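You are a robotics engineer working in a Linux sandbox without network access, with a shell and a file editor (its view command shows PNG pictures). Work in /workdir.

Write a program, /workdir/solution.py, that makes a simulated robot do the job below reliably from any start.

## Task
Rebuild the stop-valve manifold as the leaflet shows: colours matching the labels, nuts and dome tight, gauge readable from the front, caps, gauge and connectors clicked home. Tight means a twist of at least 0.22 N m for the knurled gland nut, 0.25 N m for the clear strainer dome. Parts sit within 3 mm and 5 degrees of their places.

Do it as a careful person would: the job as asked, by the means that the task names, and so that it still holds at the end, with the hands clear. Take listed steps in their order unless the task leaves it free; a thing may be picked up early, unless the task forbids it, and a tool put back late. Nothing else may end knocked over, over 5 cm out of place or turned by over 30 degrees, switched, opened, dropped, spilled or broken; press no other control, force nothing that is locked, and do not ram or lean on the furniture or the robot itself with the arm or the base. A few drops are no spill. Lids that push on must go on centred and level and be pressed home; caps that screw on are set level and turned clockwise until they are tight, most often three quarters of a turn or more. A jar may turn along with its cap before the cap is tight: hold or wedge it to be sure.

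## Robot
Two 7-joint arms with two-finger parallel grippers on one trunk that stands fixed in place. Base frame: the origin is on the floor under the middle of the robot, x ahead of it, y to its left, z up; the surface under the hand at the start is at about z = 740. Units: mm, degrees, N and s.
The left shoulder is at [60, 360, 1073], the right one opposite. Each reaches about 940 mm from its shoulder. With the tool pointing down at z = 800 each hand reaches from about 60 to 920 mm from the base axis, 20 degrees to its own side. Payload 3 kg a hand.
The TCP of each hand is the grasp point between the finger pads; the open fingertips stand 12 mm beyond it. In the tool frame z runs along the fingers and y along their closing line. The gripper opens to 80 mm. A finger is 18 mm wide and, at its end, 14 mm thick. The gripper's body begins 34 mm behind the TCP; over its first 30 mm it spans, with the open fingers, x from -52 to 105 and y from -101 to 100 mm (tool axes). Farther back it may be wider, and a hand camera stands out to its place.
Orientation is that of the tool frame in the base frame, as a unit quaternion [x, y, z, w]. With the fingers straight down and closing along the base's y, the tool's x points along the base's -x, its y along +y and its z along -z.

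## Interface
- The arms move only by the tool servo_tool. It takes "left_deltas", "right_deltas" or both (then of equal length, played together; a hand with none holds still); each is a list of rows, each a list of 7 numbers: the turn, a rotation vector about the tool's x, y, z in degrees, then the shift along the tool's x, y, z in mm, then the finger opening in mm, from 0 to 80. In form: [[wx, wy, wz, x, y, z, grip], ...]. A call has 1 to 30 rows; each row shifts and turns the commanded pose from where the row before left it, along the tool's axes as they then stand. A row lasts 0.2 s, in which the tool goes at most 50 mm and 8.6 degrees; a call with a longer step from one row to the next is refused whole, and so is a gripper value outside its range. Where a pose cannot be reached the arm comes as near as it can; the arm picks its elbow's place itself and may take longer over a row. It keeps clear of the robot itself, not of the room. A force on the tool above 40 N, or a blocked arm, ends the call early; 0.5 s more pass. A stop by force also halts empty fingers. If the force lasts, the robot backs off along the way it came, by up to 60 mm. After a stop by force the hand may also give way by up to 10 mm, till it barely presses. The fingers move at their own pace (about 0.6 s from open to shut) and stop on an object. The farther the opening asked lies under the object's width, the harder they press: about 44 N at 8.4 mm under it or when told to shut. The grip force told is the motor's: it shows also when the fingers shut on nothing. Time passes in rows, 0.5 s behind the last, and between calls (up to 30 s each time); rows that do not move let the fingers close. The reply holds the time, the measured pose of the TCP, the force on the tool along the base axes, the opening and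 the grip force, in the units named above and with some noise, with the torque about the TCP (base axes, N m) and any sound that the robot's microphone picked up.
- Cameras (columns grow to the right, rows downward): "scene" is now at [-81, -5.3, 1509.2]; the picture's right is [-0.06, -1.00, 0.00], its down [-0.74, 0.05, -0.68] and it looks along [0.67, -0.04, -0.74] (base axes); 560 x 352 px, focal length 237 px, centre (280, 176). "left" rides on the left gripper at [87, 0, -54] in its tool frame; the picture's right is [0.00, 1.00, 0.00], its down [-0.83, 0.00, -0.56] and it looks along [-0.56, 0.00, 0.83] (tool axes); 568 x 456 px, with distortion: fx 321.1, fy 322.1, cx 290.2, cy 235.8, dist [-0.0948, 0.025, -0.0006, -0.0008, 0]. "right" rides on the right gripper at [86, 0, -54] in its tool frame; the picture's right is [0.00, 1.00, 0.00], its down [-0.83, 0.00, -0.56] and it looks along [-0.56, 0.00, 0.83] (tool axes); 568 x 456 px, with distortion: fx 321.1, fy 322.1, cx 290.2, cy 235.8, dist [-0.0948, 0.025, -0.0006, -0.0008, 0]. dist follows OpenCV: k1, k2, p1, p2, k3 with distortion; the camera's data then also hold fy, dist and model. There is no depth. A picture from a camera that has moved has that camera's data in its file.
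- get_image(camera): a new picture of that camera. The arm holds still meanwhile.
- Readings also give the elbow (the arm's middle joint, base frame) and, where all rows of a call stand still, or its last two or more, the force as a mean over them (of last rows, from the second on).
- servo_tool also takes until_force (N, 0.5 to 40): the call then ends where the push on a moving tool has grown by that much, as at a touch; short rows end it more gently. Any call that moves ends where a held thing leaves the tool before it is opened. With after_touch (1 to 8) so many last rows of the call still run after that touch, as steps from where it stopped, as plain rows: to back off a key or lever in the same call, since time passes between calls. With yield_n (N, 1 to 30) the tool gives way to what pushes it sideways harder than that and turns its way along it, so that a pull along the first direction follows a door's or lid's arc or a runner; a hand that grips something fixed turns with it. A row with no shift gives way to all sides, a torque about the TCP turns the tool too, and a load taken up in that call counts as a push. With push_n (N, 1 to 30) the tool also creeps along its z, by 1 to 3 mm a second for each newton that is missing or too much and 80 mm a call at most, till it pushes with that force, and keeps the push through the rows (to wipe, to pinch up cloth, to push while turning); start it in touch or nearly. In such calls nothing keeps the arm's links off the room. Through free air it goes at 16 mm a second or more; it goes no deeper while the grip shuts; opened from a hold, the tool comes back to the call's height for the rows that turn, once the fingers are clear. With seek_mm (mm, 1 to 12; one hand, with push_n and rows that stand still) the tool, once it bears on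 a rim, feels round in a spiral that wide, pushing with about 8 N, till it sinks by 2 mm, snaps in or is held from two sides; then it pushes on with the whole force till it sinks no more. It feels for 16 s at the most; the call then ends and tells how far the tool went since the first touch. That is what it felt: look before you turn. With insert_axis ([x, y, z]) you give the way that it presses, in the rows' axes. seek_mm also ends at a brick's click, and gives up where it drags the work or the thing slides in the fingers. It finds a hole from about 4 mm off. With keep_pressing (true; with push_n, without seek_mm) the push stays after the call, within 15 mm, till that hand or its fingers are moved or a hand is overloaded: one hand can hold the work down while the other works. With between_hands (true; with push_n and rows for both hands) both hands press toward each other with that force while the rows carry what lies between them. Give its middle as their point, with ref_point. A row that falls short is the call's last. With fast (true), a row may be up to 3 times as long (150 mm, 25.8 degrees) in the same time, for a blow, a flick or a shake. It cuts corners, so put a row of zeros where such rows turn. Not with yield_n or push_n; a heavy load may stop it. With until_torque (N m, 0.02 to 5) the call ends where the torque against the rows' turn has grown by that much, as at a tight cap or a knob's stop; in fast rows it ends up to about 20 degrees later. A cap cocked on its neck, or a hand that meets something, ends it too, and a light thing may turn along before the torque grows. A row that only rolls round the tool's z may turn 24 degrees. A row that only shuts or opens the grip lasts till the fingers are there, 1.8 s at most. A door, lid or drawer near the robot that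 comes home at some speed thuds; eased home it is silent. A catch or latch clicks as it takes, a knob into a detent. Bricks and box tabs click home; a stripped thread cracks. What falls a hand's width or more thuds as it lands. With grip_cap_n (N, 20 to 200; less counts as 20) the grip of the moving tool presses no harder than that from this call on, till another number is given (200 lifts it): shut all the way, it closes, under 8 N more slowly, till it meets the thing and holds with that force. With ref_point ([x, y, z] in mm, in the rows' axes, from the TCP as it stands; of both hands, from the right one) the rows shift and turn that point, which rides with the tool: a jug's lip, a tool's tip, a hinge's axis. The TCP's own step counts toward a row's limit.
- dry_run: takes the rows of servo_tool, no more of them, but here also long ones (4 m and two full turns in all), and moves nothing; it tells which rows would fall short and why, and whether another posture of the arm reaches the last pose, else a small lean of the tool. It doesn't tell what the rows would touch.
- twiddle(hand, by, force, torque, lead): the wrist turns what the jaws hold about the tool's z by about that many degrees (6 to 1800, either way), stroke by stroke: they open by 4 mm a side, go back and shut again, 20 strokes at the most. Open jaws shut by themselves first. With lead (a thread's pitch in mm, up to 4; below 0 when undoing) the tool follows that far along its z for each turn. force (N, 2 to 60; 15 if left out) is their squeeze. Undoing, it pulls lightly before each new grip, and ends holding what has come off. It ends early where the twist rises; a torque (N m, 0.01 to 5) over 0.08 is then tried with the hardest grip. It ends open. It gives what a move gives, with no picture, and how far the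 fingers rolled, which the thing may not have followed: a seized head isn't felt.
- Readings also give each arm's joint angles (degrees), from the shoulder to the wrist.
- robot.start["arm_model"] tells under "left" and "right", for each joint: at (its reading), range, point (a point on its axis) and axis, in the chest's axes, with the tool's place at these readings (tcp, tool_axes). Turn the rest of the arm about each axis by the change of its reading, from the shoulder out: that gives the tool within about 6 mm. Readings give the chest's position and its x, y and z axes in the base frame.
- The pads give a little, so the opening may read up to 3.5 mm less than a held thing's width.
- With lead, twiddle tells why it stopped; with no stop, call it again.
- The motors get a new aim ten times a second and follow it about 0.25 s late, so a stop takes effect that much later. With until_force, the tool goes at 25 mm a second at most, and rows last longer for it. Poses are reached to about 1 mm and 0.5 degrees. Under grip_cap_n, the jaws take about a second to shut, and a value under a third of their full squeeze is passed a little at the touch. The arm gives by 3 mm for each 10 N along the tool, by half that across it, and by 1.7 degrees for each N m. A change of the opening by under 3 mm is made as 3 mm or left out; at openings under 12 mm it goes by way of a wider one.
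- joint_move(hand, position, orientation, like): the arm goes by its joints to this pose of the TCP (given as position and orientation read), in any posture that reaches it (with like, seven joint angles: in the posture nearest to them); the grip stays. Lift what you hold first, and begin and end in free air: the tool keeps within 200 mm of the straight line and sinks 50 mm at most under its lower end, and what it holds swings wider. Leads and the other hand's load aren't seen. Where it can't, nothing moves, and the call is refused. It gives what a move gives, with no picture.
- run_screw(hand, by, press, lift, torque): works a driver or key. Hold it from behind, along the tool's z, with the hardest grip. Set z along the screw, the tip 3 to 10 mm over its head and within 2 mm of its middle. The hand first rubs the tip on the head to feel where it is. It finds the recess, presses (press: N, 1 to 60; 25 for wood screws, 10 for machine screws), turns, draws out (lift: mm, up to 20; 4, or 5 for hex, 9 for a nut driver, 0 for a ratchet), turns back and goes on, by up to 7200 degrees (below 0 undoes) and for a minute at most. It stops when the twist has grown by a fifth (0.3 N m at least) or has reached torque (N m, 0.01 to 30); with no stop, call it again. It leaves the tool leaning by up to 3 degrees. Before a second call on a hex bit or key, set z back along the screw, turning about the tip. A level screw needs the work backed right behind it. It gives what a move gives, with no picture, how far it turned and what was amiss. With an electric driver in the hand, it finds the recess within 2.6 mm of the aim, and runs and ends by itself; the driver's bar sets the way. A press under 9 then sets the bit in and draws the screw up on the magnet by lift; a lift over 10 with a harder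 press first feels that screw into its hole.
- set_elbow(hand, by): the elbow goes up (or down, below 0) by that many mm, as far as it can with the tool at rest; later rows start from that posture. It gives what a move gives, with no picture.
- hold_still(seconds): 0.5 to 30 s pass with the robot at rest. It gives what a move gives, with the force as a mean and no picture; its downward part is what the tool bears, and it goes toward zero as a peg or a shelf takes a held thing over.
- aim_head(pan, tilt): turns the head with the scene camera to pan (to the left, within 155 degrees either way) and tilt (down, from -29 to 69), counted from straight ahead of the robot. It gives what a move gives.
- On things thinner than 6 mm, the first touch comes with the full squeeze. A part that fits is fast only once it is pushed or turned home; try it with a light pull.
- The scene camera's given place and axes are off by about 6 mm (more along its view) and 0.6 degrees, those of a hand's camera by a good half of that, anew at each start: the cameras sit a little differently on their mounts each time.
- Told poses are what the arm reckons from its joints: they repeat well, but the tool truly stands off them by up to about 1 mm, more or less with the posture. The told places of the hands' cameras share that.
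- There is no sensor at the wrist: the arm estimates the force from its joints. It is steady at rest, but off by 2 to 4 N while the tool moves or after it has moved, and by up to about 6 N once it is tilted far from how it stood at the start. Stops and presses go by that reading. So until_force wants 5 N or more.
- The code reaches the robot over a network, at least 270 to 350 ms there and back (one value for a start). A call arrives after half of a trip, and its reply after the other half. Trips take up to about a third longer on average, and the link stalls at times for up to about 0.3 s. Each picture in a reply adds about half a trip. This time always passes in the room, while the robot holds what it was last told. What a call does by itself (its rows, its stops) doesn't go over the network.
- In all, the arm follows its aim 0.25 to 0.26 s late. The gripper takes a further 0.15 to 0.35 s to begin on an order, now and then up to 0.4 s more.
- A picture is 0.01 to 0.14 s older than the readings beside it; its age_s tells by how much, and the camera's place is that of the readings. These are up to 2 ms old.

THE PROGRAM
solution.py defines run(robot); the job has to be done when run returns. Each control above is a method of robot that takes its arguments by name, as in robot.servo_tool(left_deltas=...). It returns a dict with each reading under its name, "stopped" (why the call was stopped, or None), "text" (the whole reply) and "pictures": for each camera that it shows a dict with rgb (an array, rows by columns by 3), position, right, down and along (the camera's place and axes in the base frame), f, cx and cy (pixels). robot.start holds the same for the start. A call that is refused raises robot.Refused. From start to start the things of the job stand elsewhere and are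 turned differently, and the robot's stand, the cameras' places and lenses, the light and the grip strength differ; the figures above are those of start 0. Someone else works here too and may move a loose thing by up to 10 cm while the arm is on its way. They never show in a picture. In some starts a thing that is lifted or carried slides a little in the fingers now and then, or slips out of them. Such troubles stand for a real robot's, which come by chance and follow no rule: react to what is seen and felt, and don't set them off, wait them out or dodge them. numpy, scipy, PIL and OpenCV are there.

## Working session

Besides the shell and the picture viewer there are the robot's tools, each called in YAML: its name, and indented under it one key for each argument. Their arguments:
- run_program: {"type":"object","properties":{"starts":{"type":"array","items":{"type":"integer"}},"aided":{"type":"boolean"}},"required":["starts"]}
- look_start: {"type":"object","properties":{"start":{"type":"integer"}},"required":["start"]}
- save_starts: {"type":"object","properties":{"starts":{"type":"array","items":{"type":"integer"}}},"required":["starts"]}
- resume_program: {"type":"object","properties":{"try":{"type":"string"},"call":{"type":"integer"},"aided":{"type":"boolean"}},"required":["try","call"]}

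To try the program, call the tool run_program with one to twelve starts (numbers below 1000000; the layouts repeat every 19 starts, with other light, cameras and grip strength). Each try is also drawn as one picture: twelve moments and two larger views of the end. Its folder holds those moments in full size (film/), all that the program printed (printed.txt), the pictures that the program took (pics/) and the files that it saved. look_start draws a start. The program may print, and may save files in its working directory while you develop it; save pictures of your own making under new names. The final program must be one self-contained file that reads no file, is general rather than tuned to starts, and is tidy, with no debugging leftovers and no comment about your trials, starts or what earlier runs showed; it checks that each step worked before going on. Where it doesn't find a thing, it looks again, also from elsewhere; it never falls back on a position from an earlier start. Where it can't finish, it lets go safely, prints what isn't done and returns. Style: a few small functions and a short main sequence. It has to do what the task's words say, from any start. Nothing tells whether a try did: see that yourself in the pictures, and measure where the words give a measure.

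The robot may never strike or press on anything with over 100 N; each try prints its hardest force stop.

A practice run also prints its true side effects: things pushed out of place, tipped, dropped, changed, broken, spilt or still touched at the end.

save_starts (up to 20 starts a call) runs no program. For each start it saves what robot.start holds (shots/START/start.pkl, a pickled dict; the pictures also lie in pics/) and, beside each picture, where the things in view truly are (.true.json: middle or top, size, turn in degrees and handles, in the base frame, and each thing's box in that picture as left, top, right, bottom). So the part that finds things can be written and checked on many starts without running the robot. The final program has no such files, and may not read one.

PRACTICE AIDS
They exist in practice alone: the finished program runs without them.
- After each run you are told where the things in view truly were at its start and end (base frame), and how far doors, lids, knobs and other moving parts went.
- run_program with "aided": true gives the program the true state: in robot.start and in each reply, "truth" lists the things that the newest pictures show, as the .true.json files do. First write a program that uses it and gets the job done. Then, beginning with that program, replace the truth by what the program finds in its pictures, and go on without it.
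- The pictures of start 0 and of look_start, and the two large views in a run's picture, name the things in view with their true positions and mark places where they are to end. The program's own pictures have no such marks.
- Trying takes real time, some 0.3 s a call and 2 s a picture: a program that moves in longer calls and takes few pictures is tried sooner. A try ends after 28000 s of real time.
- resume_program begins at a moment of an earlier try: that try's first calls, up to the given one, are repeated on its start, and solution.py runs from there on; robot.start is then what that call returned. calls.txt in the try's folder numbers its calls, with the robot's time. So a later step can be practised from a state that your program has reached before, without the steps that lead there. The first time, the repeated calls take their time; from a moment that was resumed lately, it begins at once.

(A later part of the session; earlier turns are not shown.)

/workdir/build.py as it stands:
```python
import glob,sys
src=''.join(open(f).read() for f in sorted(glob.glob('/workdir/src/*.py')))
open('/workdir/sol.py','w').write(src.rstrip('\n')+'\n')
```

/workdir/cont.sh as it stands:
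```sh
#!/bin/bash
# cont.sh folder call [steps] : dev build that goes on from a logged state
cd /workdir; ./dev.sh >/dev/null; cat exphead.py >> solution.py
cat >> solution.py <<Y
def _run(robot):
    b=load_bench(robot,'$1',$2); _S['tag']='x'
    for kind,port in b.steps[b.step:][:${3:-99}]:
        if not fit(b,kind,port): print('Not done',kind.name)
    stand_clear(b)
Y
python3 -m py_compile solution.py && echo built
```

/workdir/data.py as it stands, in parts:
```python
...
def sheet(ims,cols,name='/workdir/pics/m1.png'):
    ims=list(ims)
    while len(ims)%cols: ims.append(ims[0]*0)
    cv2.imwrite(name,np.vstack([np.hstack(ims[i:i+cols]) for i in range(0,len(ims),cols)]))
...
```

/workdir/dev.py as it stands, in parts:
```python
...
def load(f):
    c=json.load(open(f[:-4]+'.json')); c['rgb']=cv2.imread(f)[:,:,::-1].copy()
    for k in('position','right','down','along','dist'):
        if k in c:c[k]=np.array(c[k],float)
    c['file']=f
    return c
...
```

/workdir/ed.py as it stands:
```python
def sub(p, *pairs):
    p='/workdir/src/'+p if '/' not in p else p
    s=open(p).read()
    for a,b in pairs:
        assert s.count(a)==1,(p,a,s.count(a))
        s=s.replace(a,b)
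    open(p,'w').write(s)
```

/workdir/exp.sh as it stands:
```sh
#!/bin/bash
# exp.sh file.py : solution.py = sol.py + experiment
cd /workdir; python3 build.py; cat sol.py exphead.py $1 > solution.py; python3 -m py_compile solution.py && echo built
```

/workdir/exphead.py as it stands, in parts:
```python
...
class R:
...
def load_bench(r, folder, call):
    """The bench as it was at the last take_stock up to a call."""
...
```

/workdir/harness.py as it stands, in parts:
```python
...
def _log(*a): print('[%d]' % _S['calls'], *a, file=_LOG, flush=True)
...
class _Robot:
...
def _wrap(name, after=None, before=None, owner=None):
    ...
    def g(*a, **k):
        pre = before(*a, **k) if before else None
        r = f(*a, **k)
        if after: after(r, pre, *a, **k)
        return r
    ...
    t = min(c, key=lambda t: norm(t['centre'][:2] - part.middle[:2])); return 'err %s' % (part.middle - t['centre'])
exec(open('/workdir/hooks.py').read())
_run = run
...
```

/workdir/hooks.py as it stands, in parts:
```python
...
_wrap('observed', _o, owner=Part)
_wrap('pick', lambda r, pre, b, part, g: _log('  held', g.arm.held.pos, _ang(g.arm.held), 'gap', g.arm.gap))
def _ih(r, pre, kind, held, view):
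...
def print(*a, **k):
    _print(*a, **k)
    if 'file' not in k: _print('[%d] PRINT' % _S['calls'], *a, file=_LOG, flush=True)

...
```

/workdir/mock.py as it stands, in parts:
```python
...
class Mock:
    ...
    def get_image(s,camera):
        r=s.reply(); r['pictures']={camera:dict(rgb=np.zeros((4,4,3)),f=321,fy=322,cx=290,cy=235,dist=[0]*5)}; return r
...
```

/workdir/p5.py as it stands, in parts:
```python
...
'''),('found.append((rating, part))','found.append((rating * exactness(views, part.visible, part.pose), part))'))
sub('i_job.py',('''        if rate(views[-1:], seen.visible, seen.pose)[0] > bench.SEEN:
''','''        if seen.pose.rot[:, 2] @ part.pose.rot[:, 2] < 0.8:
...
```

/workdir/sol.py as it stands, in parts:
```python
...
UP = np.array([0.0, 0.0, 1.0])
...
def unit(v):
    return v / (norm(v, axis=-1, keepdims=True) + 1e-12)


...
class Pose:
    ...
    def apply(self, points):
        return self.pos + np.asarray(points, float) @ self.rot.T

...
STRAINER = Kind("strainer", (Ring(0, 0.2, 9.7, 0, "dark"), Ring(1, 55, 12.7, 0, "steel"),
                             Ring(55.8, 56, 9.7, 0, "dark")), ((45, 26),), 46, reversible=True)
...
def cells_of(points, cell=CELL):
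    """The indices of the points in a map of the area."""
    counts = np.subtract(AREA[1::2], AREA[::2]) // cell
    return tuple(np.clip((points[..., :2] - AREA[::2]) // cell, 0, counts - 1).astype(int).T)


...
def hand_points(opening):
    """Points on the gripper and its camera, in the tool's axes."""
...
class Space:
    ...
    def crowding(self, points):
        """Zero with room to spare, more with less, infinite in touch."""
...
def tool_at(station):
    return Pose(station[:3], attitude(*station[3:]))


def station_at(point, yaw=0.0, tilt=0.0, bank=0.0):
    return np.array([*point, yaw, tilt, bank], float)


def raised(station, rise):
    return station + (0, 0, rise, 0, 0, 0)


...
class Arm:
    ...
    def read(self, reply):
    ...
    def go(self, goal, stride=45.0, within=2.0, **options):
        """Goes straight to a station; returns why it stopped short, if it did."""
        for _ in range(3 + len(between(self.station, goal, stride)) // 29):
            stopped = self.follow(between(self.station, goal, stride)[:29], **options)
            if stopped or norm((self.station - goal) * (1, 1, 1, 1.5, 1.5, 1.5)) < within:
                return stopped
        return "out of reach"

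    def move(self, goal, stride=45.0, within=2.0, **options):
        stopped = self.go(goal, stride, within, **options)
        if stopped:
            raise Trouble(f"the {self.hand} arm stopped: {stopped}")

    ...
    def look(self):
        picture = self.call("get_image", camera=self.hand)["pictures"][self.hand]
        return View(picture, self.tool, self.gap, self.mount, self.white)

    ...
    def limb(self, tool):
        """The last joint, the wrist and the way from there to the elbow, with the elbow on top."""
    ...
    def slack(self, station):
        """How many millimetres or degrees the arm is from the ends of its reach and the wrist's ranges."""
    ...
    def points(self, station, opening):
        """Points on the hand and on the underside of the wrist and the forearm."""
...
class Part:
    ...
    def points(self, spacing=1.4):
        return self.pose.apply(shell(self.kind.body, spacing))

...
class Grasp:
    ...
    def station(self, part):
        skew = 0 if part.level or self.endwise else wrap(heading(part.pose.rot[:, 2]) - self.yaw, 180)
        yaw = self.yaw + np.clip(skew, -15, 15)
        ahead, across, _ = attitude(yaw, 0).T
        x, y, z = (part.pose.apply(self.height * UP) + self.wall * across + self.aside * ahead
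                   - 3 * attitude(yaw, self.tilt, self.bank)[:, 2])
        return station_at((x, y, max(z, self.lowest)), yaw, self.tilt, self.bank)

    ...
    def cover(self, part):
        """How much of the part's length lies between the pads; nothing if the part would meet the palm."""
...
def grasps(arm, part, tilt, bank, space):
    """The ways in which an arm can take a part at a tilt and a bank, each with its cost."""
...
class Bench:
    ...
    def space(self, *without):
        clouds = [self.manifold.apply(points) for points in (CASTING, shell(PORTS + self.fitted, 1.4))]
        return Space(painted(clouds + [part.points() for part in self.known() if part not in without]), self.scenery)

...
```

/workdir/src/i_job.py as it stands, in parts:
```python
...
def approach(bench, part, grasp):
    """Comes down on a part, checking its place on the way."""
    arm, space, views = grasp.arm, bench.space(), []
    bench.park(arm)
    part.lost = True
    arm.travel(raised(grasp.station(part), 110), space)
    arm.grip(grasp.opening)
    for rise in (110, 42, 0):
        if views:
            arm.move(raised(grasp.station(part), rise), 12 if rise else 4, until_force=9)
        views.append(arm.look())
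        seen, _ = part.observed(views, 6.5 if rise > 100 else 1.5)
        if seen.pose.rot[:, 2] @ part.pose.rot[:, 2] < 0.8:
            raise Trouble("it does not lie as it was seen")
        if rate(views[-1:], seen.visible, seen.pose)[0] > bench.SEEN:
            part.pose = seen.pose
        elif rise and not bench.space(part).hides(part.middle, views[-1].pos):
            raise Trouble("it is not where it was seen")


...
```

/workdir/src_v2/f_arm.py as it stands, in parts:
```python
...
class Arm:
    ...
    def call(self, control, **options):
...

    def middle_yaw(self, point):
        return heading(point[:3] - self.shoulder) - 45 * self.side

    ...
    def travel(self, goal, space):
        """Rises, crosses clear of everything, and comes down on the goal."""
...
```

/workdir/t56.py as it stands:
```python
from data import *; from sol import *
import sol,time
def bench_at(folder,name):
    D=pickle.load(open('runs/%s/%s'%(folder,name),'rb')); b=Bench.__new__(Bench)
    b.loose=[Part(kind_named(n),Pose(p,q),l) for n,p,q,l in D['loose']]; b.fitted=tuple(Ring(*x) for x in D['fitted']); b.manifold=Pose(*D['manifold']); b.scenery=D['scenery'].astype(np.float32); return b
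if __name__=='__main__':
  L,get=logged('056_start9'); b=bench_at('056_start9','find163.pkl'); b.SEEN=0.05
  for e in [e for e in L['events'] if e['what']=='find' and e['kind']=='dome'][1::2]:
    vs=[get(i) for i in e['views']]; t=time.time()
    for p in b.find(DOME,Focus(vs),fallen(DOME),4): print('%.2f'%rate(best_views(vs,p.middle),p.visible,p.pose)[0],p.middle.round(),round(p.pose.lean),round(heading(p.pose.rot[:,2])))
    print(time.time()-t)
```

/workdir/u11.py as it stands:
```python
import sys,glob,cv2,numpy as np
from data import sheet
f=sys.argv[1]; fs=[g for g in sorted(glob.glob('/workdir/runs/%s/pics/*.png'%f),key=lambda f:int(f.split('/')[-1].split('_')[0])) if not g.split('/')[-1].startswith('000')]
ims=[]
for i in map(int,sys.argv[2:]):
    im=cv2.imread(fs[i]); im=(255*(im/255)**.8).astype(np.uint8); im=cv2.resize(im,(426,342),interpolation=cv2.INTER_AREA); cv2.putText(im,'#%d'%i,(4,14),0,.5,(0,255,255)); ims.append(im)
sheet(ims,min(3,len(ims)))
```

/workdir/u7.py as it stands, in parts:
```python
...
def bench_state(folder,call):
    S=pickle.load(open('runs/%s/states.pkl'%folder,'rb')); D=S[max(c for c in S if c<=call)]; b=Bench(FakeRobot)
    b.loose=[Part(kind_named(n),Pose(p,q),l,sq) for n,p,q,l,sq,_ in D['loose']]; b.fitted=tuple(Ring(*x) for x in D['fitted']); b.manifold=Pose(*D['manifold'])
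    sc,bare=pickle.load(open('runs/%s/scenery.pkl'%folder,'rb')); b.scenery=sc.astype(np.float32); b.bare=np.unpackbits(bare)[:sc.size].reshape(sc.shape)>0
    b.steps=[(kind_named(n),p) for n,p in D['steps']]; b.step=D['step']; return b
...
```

```bash
cd /workdir; cat > e15.py <<'X'
def fk(r, hand, joints):
    m = r.start['arm_model'][hand] if 'arm_model' in r.start else None
    return m
def run(robot):
    r = R(robot); b = load_bench(r, '068_start304', 451); L, Rr = b.arms; L.opening = 37.0
    print('start', L.station, L.joints, r.start['left_elbow'])
    r.quiet = True
    Rr.move(raised(Rr.station, 1100 - Rr.station[2]), within=8)
    Rr.move(station_at((480, -60, 1050), -30, 0), within=8)
    Rr.go(station_at((520, 0, 960), -110, -35), within=8); print(Rr.station); Rr.look()
    r.quiet = False
    for z in (840, 830, 820, 810, 800, 790):
        s = L.go(station_at((945.1, 299.7, z), -180, -55), 4, until_force=9)
        print(z, L.station, L.joints, r.last['left_elbow'], s)
        if s: break
    Rr.look(); r.aim_head(pan=22, tilt=42); r.get_image(camera='scene')
    Rr.go(station_at((420, 40, 900), -130, -50), within=8); print(Rr.station); Rr.look()
X
./exp.sh e15.py; grep -n "arm_model" *.py | grep -v "^sol" | head
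```

```text
built
e15.py:2:    m = r.start['arm_model'][hand] if 'arm_model' in r.start else None
e5.py:3:    print({k: v for k, v in robot.start.items() if k not in ('text', 'pictures', 'arm_model', 'truth')})
```

resume_program:
  try: "068_start304"
  call: 451

```text
start 304: the program ran to its end; ended at 949 s after 21 calls; force stops 0; side effects: planter parsley marker is still touched; picture: runs/069_start304/film.png
truly, at the start (base frame, mm): red valve cartridge middle [514.0, -95.0, 767.0], turned -82.0 degrees; black handwheel middle [500.0, -278.0, 746.0], turned 137.0 degrees; blue valve cartridge middle [854.0, 127.0, 767.0], turned -119.0 degrees; black handwheel middle [665.0, -189.0, 746.0], turned -126.0 degrees; green valve cartridge middle [468.0, -3.0, 767.0], turned 99.0 degrees; black handwheel middle [460.0, -71.0, 746.0], turned -93.0 degrees; orange sealing ring middle [818.0, -240.0, 744.0], turned 17.0 degrees; gauze strainer middle [949.0, 304.0, 768.0], turned -41.0 degrees; knurled gland nut middle [514.0, 197.0, 747.0], turned -106.0 degrees; red index cap middle [574.0, 63.0, 747.0], turned -85.0 degrees; white hose connector middle [798.0, 48.0, 771.0], turned -90.0 degrees; knurled gland nut middle [574.0, 289.0, 747.0], turned -91.0 degrees; blue index cap middle [576.0, -41.0, 747.0], turned -85.0 degrees; white hose connector middle [798.0, -2.0, 771.0], turned -90.0 degrees; knurled gland nut middle [633.0, 290.0, 747.0], turned -81.0 degrees; green index cap middle [511.0, 74.0, 747.0], turned -108.0 degrees
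truly, at the end (base frame, mm): black handwheel middle [700.0, -28.0, 826.0], turned 180.0 degrees; black handwheel middle [700.0, -94.0, 826.0], turned -136.0 degrees; black handwheel middle [700.0, 38.0, 826.0], turned -90.0 degrees; orange sealing ring middle [701.0, 169.0, 790.0], turned 63.0 degrees; gauze strainer middle [949.0, 304.0, 768.0], turned -41.0 degrees; knurled gland nut middle [700.0, 38.0, 803.0], turned -139.0 degrees; red index cap middle [700.0, 38.0, 839.0], turned -115.0 degrees; white hose connector middle [798.0, 48.0, 771.0], turned -90.0 degrees; knurled gland nut middle [699.0, -94.0, 803.0], turned -140.0 degrees; blue index cap middle [700.0, -28.0, 839.0], turned -53.0 degrees; white hose connector middle [798.0, -2.0, 771.0], turned -90.0 degrees; knurled gland nut middle [700.0, -28.0, 803.0], turned -90.0 degrees; green index cap middle [700.0, -94.0, 839.0], turned -123.0 degrees; white hose connector middle [798.0, -52.0, 771.0], turned -90.0 degrees; clear strainer dome middle [795.0, 285.0, 767.0], turned -46.0 degrees; pressure gauge middle [798.0, -117.0, 768.0], turned -90.0 degrees
start [ 940.3   304.    826.8  -180.45  -54.92    0.36] [-13.5, 79.7, 26.7, 46.9, -92.6, 8.5, -113.9] [384.1, 400.0, 1057.1]
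[519.5    0.6  960.3  215.79 -35.13   0.04]
932s/0 servo {'until_force': 9} [945.5 299.7 840.8] yaw -180 F [-1.1 -0.1 -0.6] Tz -0.08 gap 36.8 0.0 
840 [ 945.5   299.7   840.8  -179.37  -55.18   -0.46] [-13.3, 79.2, 27.6, 46.6, -90.6, 9.4, -115.6] [384.2, 397.0, 1060.0] None
934s/0 servo {'until_force': 9} [944.4 299.7 830. ] yaw -180 F [-0.6  0.1  0.3] Tz 0.05 gap 36.8 0.0 
830 [ 944.4   299.7   830.   -179.37  -55.18   -0.46] [-12.8, 80.8, 27.2, 45.1, -90.8, 8.9, -115.4] [383.9, 395.0, 1051.1] None
935s/0 servo {'until_force': 9} [945.4 299.6 820. ] yaw -180 F [-0.1  0.  -0.6] Tz -0.08 gap 36.8 0.1 
820 [ 945.4   299.6   820.   -180.63  -55.13    0.46] [-12.4, 83.1, 27.9, 42.6, -89.4, 8.9, -118.5] [383.3, 392.1, 1039.1] None
937s/1 servo {'until_force': 9} [945.1 299.2 810.1] yaw -180 F [-0.4 -0.4 -0.1] Tz 0.12 gap 36.8 0.0 
810 [ 945.1   299.2   810.1  -180.    -54.77   -0.  ] [-12.0, 84.9, 28.2, 40.9, -88.5, 8.9, -119.6] [382.0, 389.1, 1029.0] None
939s/1 servo {'until_force': 9} [946.6 297.7 806.4] yaw -180 F [-0.3  0.1  0.6] Tz 0.03 gap 36.8 0.0 
940s/1 servo {'until_force': 9} [946.  297.5 803.7] yaw -180 F [-0.8 -1.   0.1] Tz 0.12 gap 36.8 0.1 
942s/1 servo {'until_force': 9} [946.7 296.3 804.7] yaw -180 F [-0.7 -1.   0. ] Tz -0.06 gap 36.8 0.0 stopped in row 3 (left hand): the arm was blocked (forearm on something outside); the commanded pose is now the measured one
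800 [ 946.7   296.3   804.7  -179.91  -55.64   -0.18] [-10.8, 87.2, 27.9, 37.4, -87.6, 8.3, -120.5] [381.0, 382.0, 1014.9] stopped in row 3 (left hand): the arm was blocked (forearm on something outside); the commanded pose is now the measured one
944s/1 aim_h {'pan': 22, 'tilt': 42} [519.4   0.2 960.4] yaw -144 F [-0.4  0.   0.7] Tz 0.0 gap 16.8 0.0 
945s/1 servo {} [519.4   0.2 960.4] yaw -145 F [-0.6  0.   0.8] Tz -0.03 gap 16.8 0.0 
946s/1 servo {} [519.4   0.3 960.4] yaw -145 F [-0.9  0.1  0.8] Tz -0.04 gap 16.8 0.1 
947s/1 servo {} [519.4   0.3 960.4] yaw -145 F [-0.6  0.2  0.7] Tz -0.03 gap 16.8 0.0 
948s/1 servo {} [519.4   0.3 960.4] yaw -145 F [-0.7  0.   0.6] Tz -0.04 gap 16.8 0.1 
[519.4    0.3  960.4  215.24 -35.07   0.1 ]
```

```bash
cd /workdir; ls runs/069_start304/pics runs/069_start304/film; python3 - <<'X'
import cv2,glob,numpy as np
fs=sorted(glob.glob('runs/069_start304/pics/*.png')); print(fs)
ims=[cv2.resize(cv2.imread(f),(640,480)) for f in fs if not f.split('/')[-1].startswith('000')]
from data import sheet
sheet(ims,2)
X
python3 u11.py 068_start304 0 1 2 9 10 11; cp pics/m1.png pics/m3.png;  python3 - <<'X'
import cv2,glob,numpy as np,os
os.chdir('/workdir')
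fs=sorted(glob.glob('runs/069_start304/pics/*.png'))
ims=[cv2.resize(cv2.imread(f),(640,480)) for f in fs if not f.split('/')[-1].startswith('000')]
from data import sheet
sheet(ims,2)
X
```

```text
runs/069_start304/film:
00_0s.png
01_37s.png
02_60s.png
03_128s.png
04_185s.png
05_234s.png
06_325s.png
07_403s.png
08_559s.png
09_766s.png
10_852s.png
11_949s.png

runs/069_start304/pics:
503_left.json
503_left.png
509_right.json
509_right.png
517_right.json
517_right.png
519_scene.json
519_scene.png
524_right.json
524_right.png
['runs/069_start304/pics/503_left.png', 'runs/069_start304/pics/509_right.png', 'runs/069_start304/pics/517_right.png', 'runs/069_start304/pics/519_scene.png', 'runs/069_start304/pics/524_right.png']
```

View /workdir/pics/m1.png

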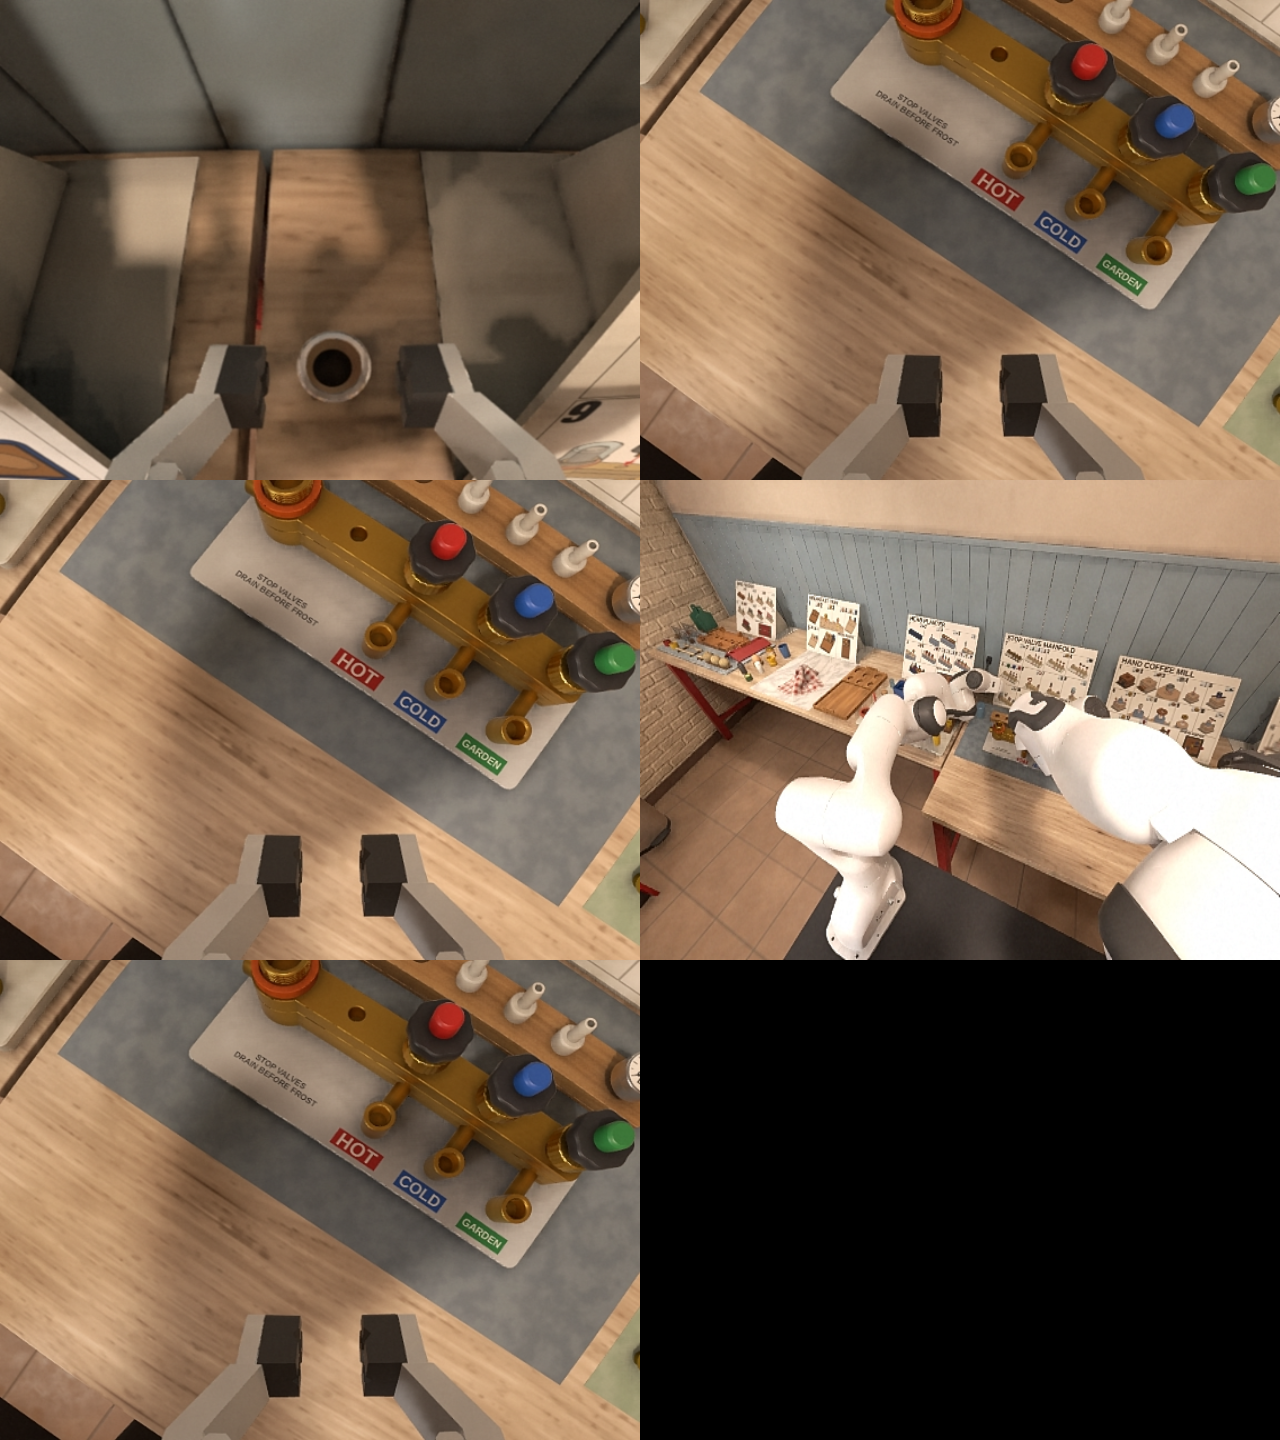

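View /workdir/pics/m3.png

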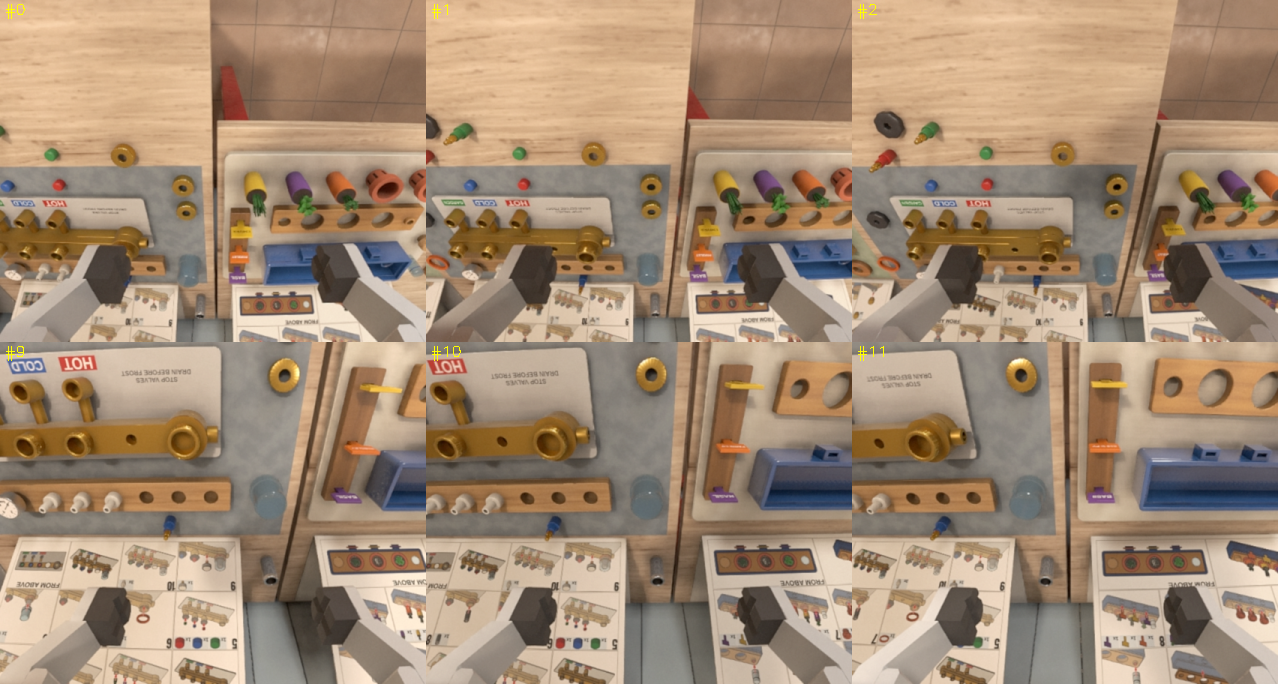

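View /workdir/pics/m2.png

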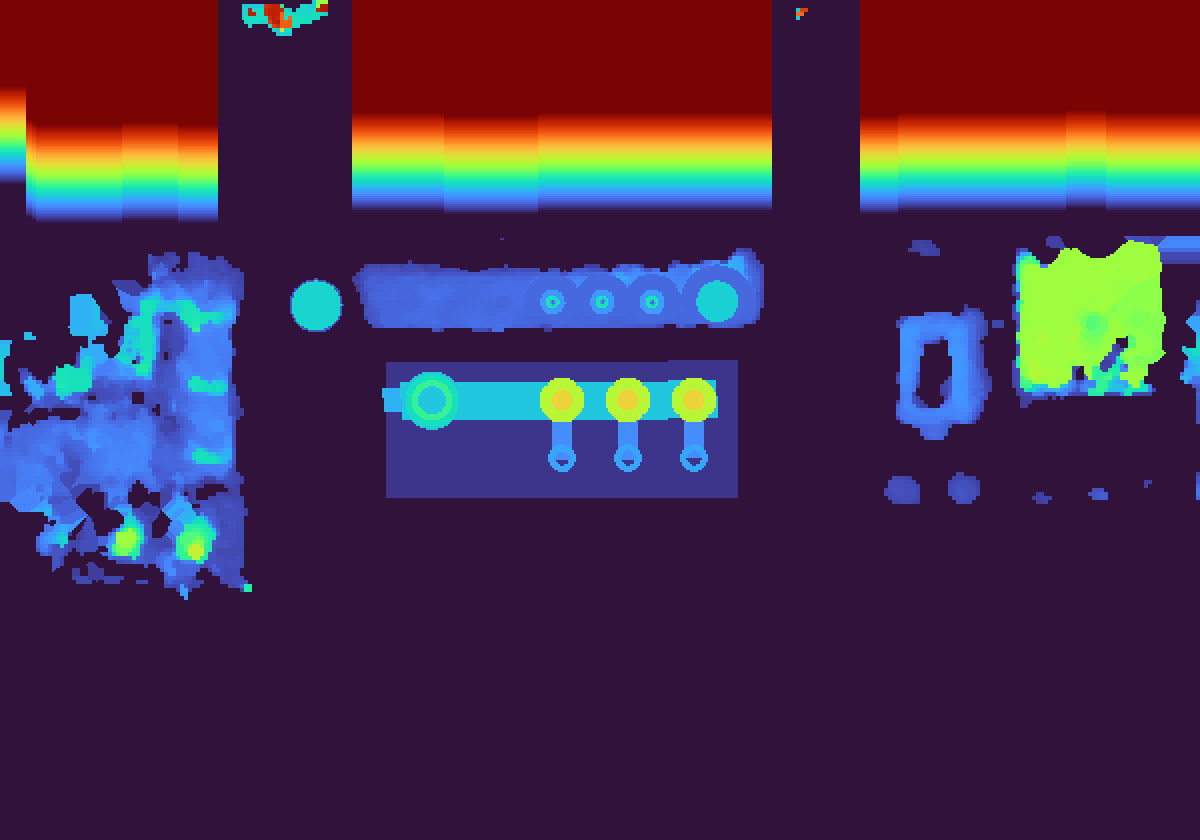

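```bash
cd /workdir; python3 - <<'X'
import pickle,numpy as np,glob
f=sorted(glob.glob('shots/*/start.pkl'))[0]; s=pickle.load(open(f,'rb')); m=s['arm_model']['left']
print(m if not isinstance(m,dict) else {k:v for k,v in m.items()})
X
cat > e15.py <<'X'
def run(robot):
    r = R(robot); b = load_bench(r, '068_start304', 451); L, Rr = b.arms; L.opening = 37.0
    r.quiet = True
    def show(t): print(t, L.station.round(1), L.joints, r.last['left_elbow'])
    L.go(station_at((945.1, 299.7, 895), -180, -55), 20); show('up')
    L.read(r.set_elbow(hand='left', by=100)); show('elbow'); print(r.last['text'][:300])
    for tilt in (-55, -50):
        for z in (895, 860, 840, 820, 810, 800, 790, 785):
            s = L.go(station_at((945.1, 299.7, z), -180, tilt), 6, until_force=9); show(s)
            if s: break
        L.go(station_at((945.1, 299.7, 895), -180, tilt), 20)
X
./exp.sh e15.py
```

```text
{'at': [7.58, -20.0, 7.45, 148.28, 3.25, 51.59, 12.58], 'range': [[-164.0, 164.0], [-99.0, 99.0], [-164.0, 164.0], [6.0, 174.0], [-164.0, 164.0], [-33.0, 179.0], [-209.0, 119.0]], 'point': [[60.0, 360.0, 0.0], [60.0, 360.0, 0.0], [-47.1, 374.3, 296.9], [27.7, 353.5, 324.9], [370.3, 272.3, 151.0], [370.3, 272.3, 151.0], [456.2, 253.2, 44.0]], 'axis': [[0.0, 0.0, -1.0], [0.1319, 0.9913, 0.0], [0.339, -0.0451, -0.9397], [0.2515, 0.9668, 0.0443], [-0.765, 0.1705, 0.6211], [0.2175, 0.9761, -0.0001], [-0.0001, 0.0002, 1.0]], 'slides': [False, False, False, False, False, False, False], 'tcp': [456.3, 253.2, -56.0], 'tool_axes': [[-1.0, -0.0003, -0.0001], [-0.0003, 1.0, -0.0002], [0.0001, -0.0002, -1.0]]}
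built
```

resume_program:
  try: "068_start304"
  call: 451

```text
start 304: the program ran to its end; ended at 953 s after 20 calls; force stops 0; side effects: none; picture: runs/070_start304/film.png
truly, at the start (base frame, mm): red valve cartridge middle [514.0, -95.0, 767.0], turned -82.0 degrees; black handwheel middle [500.0, -278.0, 746.0], turned 137.0 degrees; blue valve cartridge middle [854.0, 127.0, 767.0], turned -119.0 degrees; black handwheel middle [665.0, -189.0, 746.0], turned -126.0 degrees; green valve cartridge middle [468.0, -3.0, 767.0], turned 99.0 degrees; black handwheel middle [460.0, -71.0, 746.0], turned -93.0 degrees; orange sealing ring middle [818.0, -240.0, 744.0], turned 17.0 degrees; gauze strainer middle [949.0, 304.0, 768.0], turned -41.0 degrees; knurled gland nut middle [514.0, 197.0, 747.0], turned -106.0 degrees; red index cap middle [574.0, 63.0, 747.0], turned -85.0 degrees; white hose connector middle [798.0, 48.0, 771.0], turned -90.0 degrees; knurled gland nut middle [574.0, 289.0, 747.0], turned -91.0 degrees; blue index cap middle [576.0, -41.0, 747.0], turned -85.0 degrees; white hose connector middle [798.0, -2.0, 771.0], turned -90.0 degrees; knurled gland nut middle [633.0, 290.0, 747.0], turned -81.0 degrees; green index cap middle [511.0, 74.0, 747.0], turned -108.0 degrees
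truly, at the end (base frame, mm): black handwheel middle [700.0, -28.0, 826.0], turned 180.0 degrees; black handwheel middle [700.0, -94.0, 826.0], turned -136.0 degrees; green valve cartridge middle [700.0, -94.0, 813.0], turned 86.0 degrees; black handwheel middle [700.0, 38.0, 826.0], turned -90.0 degrees; gauze strainer middle [949.0, 304.0, 768.0], turned -41.0 degrees; knurled gland nut middle [699.0, -94.0, 803.0], turned -140.0 degrees; white hose connector middle [798.0, -2.0, 771.0], turned -90.0 degrees; green index cap middle [700.0, -94.0, 839.0], turned -123.0 degrees; white hose connector middle [798.0, -52.0, 771.0], turned -90.0 degrees; clear strainer dome middle [795.0, 285.0, 767.0], turned -46.0 degrees; pressure gauge middle [798.0, -117.0, 768.0], turned -90.0 degrees; manifold leaflet middle [987.0, 38.0, 873.0], turned -90.0 degrees; planter leaflet middle [983.0, 595.0, 873.0], turned -90.0 degrees; drilled block middle [798.0, 38.0, 750.0], turned -90.0 degrees; chives marker middle [640.0, 390.0, 779.0], turned -90.0 degrees; blue planter trough middle [753.0, 595.0, 777.0], turned -90.0 degrees
up [ 944.9  299.6  895.8 -179.6  -55.    -0.4] [-15.6, 71.1, 28.9, 54.7, -87.6, 10.9, -117.8] [381.1, 407.9, 1106.9]
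elbow [ 945.   300.7  895.3 -179.5  -55.    -0.6] [-3.4, 66.9, 4.4, 57.7, -58.3, 0.9, -125.7] [383.1, 373.0, 1121.1]
clock: 922.2
left_position: [945.0, 300.7, 895.3]
left_orientation: [0.887, 0.001, 0.462, 0.003]
left_force: [-1.0, -0.1, -0.8]
left_ft_torque: [-0.03, -0.47, 0.0]
left_finger_gap: 36.8
left_grip_force: 0.1
left_joint angles: [-3.4, 66.9, 4.4, 57.7, -58.3, 0.9, -125.7]
left_elbow: [383.1, 373.0, 112
None [ 945.1  299.   895.2 -179.7  -55.    -0.5] [-3.2, 67.0, 4.4, 57.5, -58.4, 1.0, -125.6] [382.9, 372.0, 1121.1]
None [ 945.3  299.8  859.7 -180.   -55.3    0.5] [-1.1, 72.1, 0.0, 52.7, -59.1, -0.4, -121.6] [385.8, 366.0, 1092.0]
None [ 945.2  300.3  840.2 -180.4  -54.8    0.4] [-1.9, 75.2, 1.9, 50.1, -58.2, 0.0, -124.4] [385.9, 368.2, 1074.1]
None [ 945.7  298.8  820.2 -179.8  -54.9   -0.4] [-1.9, 79.2, 2.2, 46.0, -57.3, -0.2, -125.2] [386.0, 367.9, 1051.1]
None [ 945.3  299.8  809.7 -180.1  -55.4   -0.1] [-1.6, 81.4, 1.4, 43.6, -57.2, -0.6, -124.7] [385.0, 367.2, 1039.0]
None [ 945.2  300.5  800.3 -179.9  -55.    -0.2] [-2.2, 83.3, 3.0, 41.8, -56.3, 0.1, -127.1] [383.1, 368.1, 1027.9]
None [ 944.8  299.3  789.6 -180.   -54.8    0.5] [-1.7, 85.5, 2.8, 39.1, -55.7, 1.1, -127.5] [381.1, 365.9, 1015.9]
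None [ 945.3  299.5  785.3 -179.9  -55.    -0.2] [-2.3, 87.3, 4.8, 37.2, -54.6, 1.0, -130.4] [380.0, 366.1, 1006.0]
None [ 944.9  299.9  894.8 -180.4  -50.2    0.6] [-7.2, 66.5, 13.4, 58.8, -54.7, 8.1, -136.4] [382.0, 381.0, 1125.9]
None [ 944.9  299.4  861.  -180.2  -49.8    0.2] [-6.3, 71.0, 12.4, 55.2, -54.6, 7.2, -136.2] [385.2, 378.0, 1099.9]
None [ 945.3  299.3  839.3 -179.6  -49.9   -0.6] [-6.0, 74.5, 12.1, 52.0, -54.3, 6.4, -136.4] [386.1, 377.0, 1080.2]
None [ 945.4  300.   820.7 -180.   -50.1   -0. ] [-5.3, 77.6, 11.3, 48.8, -54.2, 6.1, -136.3] [386.0, 374.0, 1061.9]
None [ 944.7  299.6  810.  -180.   -50.1   -0. ] [-5.0, 79.4, 11.1, 47.1, -54.0, 5.9, -136.5] [385.9, 372.1, 1051.8]
None [ 945.7  300.   799.5 -180.2  -50.1    0.1] [-4.9, 81.9, 11.8, 44.3, -53.3, 6.3, -138.0] [385.0, 371.2, 1037.8]
None [ 945.2  298.9  790.2 -180.2  -50.1    0.1] [-4.6, 83.8, 12.0, 42.2, -52.8, 6.4, -138.7] [383.0, 369.0, 1027.0]
None [ 944.7  300.1  784.8 -179.5  -50.1    0. ] [-4.3, 84.6, 11.5, 41.3, -52.7, 6.6, -138.1] [383.0, 368.0, 1022.1]
```

```bash
cd /workdir; python3 - <<'X'
from ed import sub
sub('f_arm.py',('''    def middle_yaw(self, point):''','''    def lift_elbow(self):
        """Puts the elbow on top where the wrist is nearly straight and would else swing aside."""
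        if abs(self.joints[5]) < 20:
            self.read(self.call("set_elbow", hand=self.hand, by=100))

    def middle_yaw(self, point):'''))
sub('i_job.py',('''    arm.travel(raised(grasp.station(part), 110), space)
''','''    arm.travel(raised(grasp.station(part), 110), space)
    arm.lift_elbow()
'''))
s=open('hooks.py').read()
if 'lift_elbow' not in s:
    s+="_wrap('lift_elbow', lambda r, pre, arm: abs(pre[5]) < 30 and _log('  ELBOW', pre, arm.joints, arm.station), lambda arm: arm.joints, owner=Arm)\n"
    s=s.replace("'gap', g.arm.gap))","'gap', g.arm.gap, 'J', [round(j) for j in g.arm.joints]))")
    open('hooks.py','w').write(s)
X
./cont.sh 068_start304 446 1; grep -h "PLAN" runs/0{49,56,58,59,68}_*/log.txt | grep -E "tilt -[3-6][05]" | cut -c1-130
```

```text
built
[76] PLAN red cartridge (0, 0) [491.3  28.  749.8] lean 89 left yaw 39 tilt -50 h 33 c22 STAGE t=137 cpu 3s J3 [-4, 51]
[438] PLAN strainer (0, 130) [949.1 303.1 739.1] lean 0 left yaw -180 tilt -50 h 45 c29 STAGE t=865 cpu 1s J3 [26, 24]
[398] PLAN sealing ring (0, 130) [ 925.1 -365.4  739.9] lean 0 right yaw 165 tilt -50 h 12 c49 STAGE t=793 cpu 1s J3 [4, 103]
[446] PLAN strainer (0, 130) [949.6 303.1 738.4] lean 0 left yaw -180 tilt -55 h 45 c34 STAGE t=905 cpu 1s J3 [40, 12]
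[460] PLAN strainer (0, 130) [947.7 303.5 739.3] lean 0 left yaw -195 tilt -50 BANK h 45 c34 STAGE t=937 cpu 1s J3 [15, 12]
```

resume_program:
  try: "068_start304"
  call: 446

```text
start 304: the program ran to its end; ended at 1069 s after 69 calls; force stops 0; side effects: none; picture: runs/071_start304/film.png
truly, at the start (base frame, mm): red valve cartridge middle [514.0, -95.0, 767.0], turned -82.0 degrees; black handwheel middle [500.0, -278.0, 746.0], turned 137.0 degrees; blue valve cartridge middle [854.0, 127.0, 767.0], turned -119.0 degrees; black handwheel middle [665.0, -189.0, 746.0], turned -126.0 degrees; green valve cartridge middle [468.0, -3.0, 767.0], turned 99.0 degrees; black handwheel middle [460.0, -71.0, 746.0], turned -93.0 degrees; orange sealing ring middle [818.0, -240.0, 744.0], turned 17.0 degrees; gauze strainer middle [949.0, 304.0, 768.0], turned -41.0 degrees; knurled gland nut middle [514.0, 197.0, 747.0], turned -106.0 degrees; red index cap middle [574.0, 63.0, 747.0], turned -85.0 degrees; white hose connector middle [798.0, 48.0, 771.0], turned -90.0 degrees; knurled gland nut middle [574.0, 289.0, 747.0], turned -91.0 degrees; blue index cap middle [576.0, -41.0, 747.0], turned -85.0 degrees; white hose connector middle [798.0, -2.0, 771.0], turned -90.0 degrees; knurled gland nut middle [633.0, 290.0, 747.0], turned -81.0 degrees; green index cap middle [511.0, 74.0, 747.0], turned -108.0 degrees
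truly, at the end (base frame, mm): black handwheel middle [700.0, -28.0, 826.0], turned 180.0 degrees; blue valve cartridge middle [700.0, -28.0, 813.0], turned -134.0 degrees; black handwheel middle [700.0, -94.0, 826.0], turned -136.0 degrees; green valve cartridge middle [700.0, -94.0, 813.0], turned 86.0 degrees; black handwheel middle [700.0, 38.0, 826.0], turned -90.0 degrees; orange sealing ring middle [701.0, 169.0, 790.0], turned 63.0 degrees; gauze strainer middle [701.0, 168.0, 814.0], turned -147.0 degrees; knurled gland nut middle [700.0, 38.0, 803.0], turned -139.0 degrees; red index cap middle [700.0, 38.0, 839.0], turned -115.0 degrees; white hose connector middle [798.0, 48.0, 771.0], turned -90.0 degrees; knurled gland nut middle [699.0, -94.0, 803.0], turned -140.0 degrees; white hose connector middle [798.0, -2.0, 771.0], turned -90.0 degrees; knurled gland nut middle [700.0, -28.0, 803.0], turned -90.0 degrees; green index cap middle [700.0, -94.0, 839.0], turned -123.0 degrees; white hose connector middle [798.0, -52.0, 771.0], turned -90.0 degrees; clear strainer dome middle [795.0, 285.0, 767.0], turned -46.0 degrees
strainer: the left arm stopped: stopped in row 12 (left hand): the arm was blocked (forearm on something outside); the commanded pose is now the measured one
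strainer: the left arm stopped: stopped in row 9 (left hand): the arm was blocked (forearm on something outside); the commanded pose is now the measured one
calls 69 clock 1068.8 real 76
```

```bash
cd /workdir; cut -c1-200 runs/071_start304/log.txt
```

```text
[0] PLAN strainer (0, 130) [949.56 303.1  738.41] lean 0 left yaw -180 tilt -55 h 45 c34 STAGE t=0 cpu 1s J3 [40, 12]
[2]   ELBOW [-16.6, 70.8, 30.1, 55.6, -90.3, 11.5, -116.6] [-4.0, 66.4, 4.9, 58.1, -62.6, 1.2, -122.6] [ 942.6   302.6   895.8  -180.54  -55.13    0.54]
[4]   seen #0 [947.56 303.86 738.41] lean 0 spin 0 rate 0.61 last 0.61 
[6]   seen #1 [947.85 303.75 739.48] lean 0 spin 0 rate 0.63 last 0.56 
[7]     servo_tool {'until_force': 9} [946.6 297.1 806.3] F [-1.6 -1.2 -0.3] gap 36.8 stopped in row 12 (left hand): the arm was blocked (forearm on something outside); the commanded pose is now the m
[7] PRINT strainer: the left arm stopped: stopped in row 12 (left hand): the arm was blocked (forearm on something outside); the commanded pose is now the measured one
[7] SEARCH strainer [947.85 303.75 767.48]
[15]    cands 0.63 [948. 303. 767.] L0; 0.23 [1064.  392.  769.] L89; 0.20 [989. 387. 769.] L14; 0.18 [966. 298. 753.] L92; 0.17 [961. 380. 788.] L4;
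[15] FOUND [948.38 303.22 766.91] lean 0  #3
[15]    truth []
[15] PLAN strainer (0, 130) [948.38 303.22 738.91] lean 0 left yaw -195 tilt -55 BANK h 45 c34 STAGE t=941 cpu 1s J3 [4, 12]
[19]   ELBOW [2.5, 64.8, -6.1, 58.1, -69.3, 2.6, -114.5] [2.5, 64.8, -6.2, 58.0, -69.4, 2.6, -114.3] [ 941.    304.8   898.   -194.6   -55.04   17.66]
[21]   seen #4 [948.11 303.92 738.9 ] lean 0 spin 0 rate 0.56 last 0.56 
[23]   seen #5 [948.13 303.71 739.71] lean 0 spin 0 rate 0.61 last 0.56 
[24]     servo_tool {'until_force': 9} [944.6 299.4 818.2] F [-1.3  0.6 -0.3] gap 37.2 stopped in row 9 (left hand): the arm was blocked (forearm on something outside); the commanded pose is now the m
[24] PRINT strainer: the left arm stopped: stopped in row 9 (left hand): the arm was blocked (forearm on something outside); the commanded pose is now the measured one
[24] SEARCH strainer [948.13 303.71 767.71]
[32]    cands 0.61 [948. 304. 767.] L0; 0.20 [993. 313. 748.] L91; 0.17 [966. 299. 752.] L92; 0.17 [965. 309. 752.] L88; 0.17 [965. 309. 752.] L89;
[32] FOUND [948.47 303.66 766.68] lean 0  #7
[32]    truth []
[32] PLAN strainer (0, 130) [948.47 303.66 738.68] lean 0 left yaw -15 tilt 35 BANK h 45 c35 STAGE t=984 cpu 1s J3 [1, 12]
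[34]   ELBOW [7.1, 63.6, -5.3, 55.2, -19.3, 25.9, 11.7] [7.1, 63.6, -5.3, 55.2, -19.3, 25.9, 11.7] [946.6  303.2  912.5  -15.16  34.96 -18.27]
[36]   seen #8 [948.52 303.72 738.71] lean 0 spin 0 rate 0.56 last 0.56 
[38]   seen #9 [948.43 303.83 738.87] lean 0 spin -0 rate 0.53 last 0.45 
[40]   seen #10 [948.36 303.91 738.9 ] lean 0 spin -0 rate 0.45 last 0.22 
[41]   held [36.59  0.   53.97] [-35.04  -0.  ] gap 24.4 J [7, 80, -6, 42, -18, 23, 12]
[45]     servo_tool {'until_force': 6} [490.7  50.4 807. ] F [ 1.3  0.6 -0.6] gap 24.4 stopped in row 15 (left hand): TOUCH
[47]   SET DOWN [490.4   49.58 768.  ] lean 0 lost False [ 490.3    51.7   861.6  -120.04   34.9    -0.17]
[47] PLAN strainer (0, 130) [490.4   49.58 740.  ] lean 0 left yaw -30 tilt 0 h 45 c1  t=1019 cpu 0s J3 [70, 12]
[49]   untwist [-147.3, 54.8, 126.5, 147.9, -42.3, 76.8, 6.7] [-29.9, -31.6, 0.5, 151.3, 0.3, 60.2, -29.7]
[52]   seen #11 [481.69  56.83 740.  ] lean 0 spin -105 rate 0.47 last 0.47 
[54]   seen #12 [482.    56.86 739.18] lean 0 spin -105 rate 0.56 last 0.57 
[56]   seen #13 [481.62  57.05 739.8 ] lean 0 spin -105 rate 0.57 last 0.53 
[57]   held [ 1.69  0.   48.19] [-0.22 -0.  ] gap 24.8 J [8, 29, 24, 131, -29, 25, 26]
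[62]   inhand #15 r 0.67 
[62]   port [699.69 167.95 740.09] moved [ 0.2  -0.04 -0.24] yaw 0.03 rate 0.53
[65]     servo_tool {'until_force': 6} [701.5 167.9 833.6] F [ 1.   0.4 -0.5] gap 24.8 stopped in row 21 (left hand): TOUCH
[65]   sink 6 short -0.7 side [0.35 0.34] yaw -15 tilt 0.0
[68]   port [699.62 168.19 740.09] moved [-0.08  0.23  0.  ] yaw 0.06 rate 0.48
[68]   INSPECT #16 strainer rise 0.5 rate 0.56 clicked [False, False]  
[69] PRINT calls 69 clock 1068.8 real 76
```

```bash
cd /workdir; ls -d runs/*_start209 runs/*_start0 | tr '\n' ' '; cat > u17.py <<'X'
from u7 import *
import sys
for f,call in (('068_start304',446),('056_start209',438),('049_start209',438)):
    try: b=bench_state(f,call)
    except Exception as e: continue
    part=[p for p in b.loose if p.kind==STRAINER][0]; part.pose=Pose(np.array([948.3,303.6,740.])); sp=b.space(part); arm=b.arms[0]
    R=[]
    for tilt in range(-60,41,5):
        for bank in (0,-18,18):
            for c,g in grasps(arm,part,tilt,bank,sp):
                st=g.station(part); tool=tool_at(st); last,wrist,fore=arm.limb(tool); back=unit(fore+.21*UP)
                hp=tool.apply(hand_points(g.opening)); d=sp.heights[cells_of(hp)]-hp[:,2]
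                R.append((c,'c%.1f yaw %.0f tilt %d bank %d aside %d z %.0f slack %.0f straight %.0f crowd %.1f depth %.0f cover %.0f'%(c,g.yaw,tilt,bank,g.aside,st[2],arm.slack(st),np.degrees(np.arccos(-back@tool.rot[:,2])),sp.crowding(arm.points(st,g.opening)),d.max(),g.cover(part))))
    print(f); print('\n'.join(r for _,r in sorted(R)[:22]))
X
python3 u17.py
```

```text
runs/003_start0 runs/004_start0 runs/005_start0 runs/006_start0 runs/007_start0 runs/008_start0 runs/009_start0 runs/010_start0 runs/027_start0 runs/059_start209 068_start304
c18.6 yaw -180 tilt -55 bank 0 aside -5 z 787 slack 4 straight 5 crowd 8.6 depth 1 cover 14
c21.3 yaw -195 tilt -50 bank 18 aside -5 z 787 slack 12 straight 9 crowd 7.0 depth -0 cover 14
c22.4 yaw -195 tilt -55 bank 18 aside -5 z 787 slack 7 straight 10 crowd 7.0 depth -1 cover 14
c22.6 yaw -180 tilt -50 bank 0 aside -5 z 787 slack 10 straight 3 crowd 14.1 depth 6 cover 14
c24.2 yaw -180 tilt -45 bank 0 aside -5 z 787 slack 15 straight 9 crowd 16.5 depth 8 cover 14
c24.8 yaw -15 tilt 35 bank -18 aside 0 z 803 slack 6 straight 26 crowd 13.2 depth 5 cover 5
c25.7 yaw -195 tilt -45 bank 18 aside -5 z 787 slack 15 straight 12 crowd 12.1 depth 4 cover 14
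c26.9 yaw -180 tilt -55 bank 0 aside 0 z 787 slack 6 straight 4 crowd 19.1 depth 11 cover 20
c27.1 yaw -195 tilt -55 bank 18 aside 0 z 787 slack 8 straight 9 crowd 13.7 depth 6 cover 20
c27.7 yaw -180 tilt -50 bank 0 aside 0 z 787 slack 11 straight 4 crowd 21.1 depth 13 cover 20
c27.7 yaw -195 tilt -60 bank 18 aside 0 z 786 slack 5 straight 10 crowd 12.3 depth 4 cover 18
c29.7 yaw -15 tilt 30 bank -18 aside 5 z 797 slack 3 straight 33 crowd 16.3 depth 8 cover 8
c29.7 yaw -150 tilt -55 bank -18 aside -5 z 787 slack 9 straight 11 crowd 14.8 depth 7 cover 14
c30.1 yaw -195 tilt -40 bank 18 aside -5 z 787 slack 12 straight 17 crowd 16.7 depth 9 cover 14
c30.2 yaw -180 tilt -40 bank 0 aside -5 z 787 slack 12 straight 16 crowd 22.7 depth 15 cover 13
c30.6 yaw -195 tilt -50 bank 18 aside 0 z 787 slack 11 straight 9 crowd 18.1 depth 10 cover 20
c30.8 yaw -150 tilt -60 bank -18 aside -5 z 786 slack 9 straight 14 crowd 15.3 depth 7 cover 15
c33.1 yaw -195 tilt -35 bank 18 aside -5 z 787 slack 8 straight 24 crowd 19.7 depth 12 cover 14
c33.2 yaw -150 tilt -50 bank -18 aside -5 z 787 slack 11 straight 8 crowd 19.0 depth 11 cover 14
c33.4 yaw -0 tilt 35 bank 0 aside 0 z 801 slack 5 straight 27 crowd 27.7 depth 17 cover 6
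c34.7 yaw -195 tilt -45 bank 18 aside 0 z 787 slack 10 straight 13 crowd 22.6 depth 15 cover 21
c35.6 yaw -150 tilt -55 bank -18 aside 0 z 787 slack 10 straight 10 crowd 22.5 depth 15 cover 20
```

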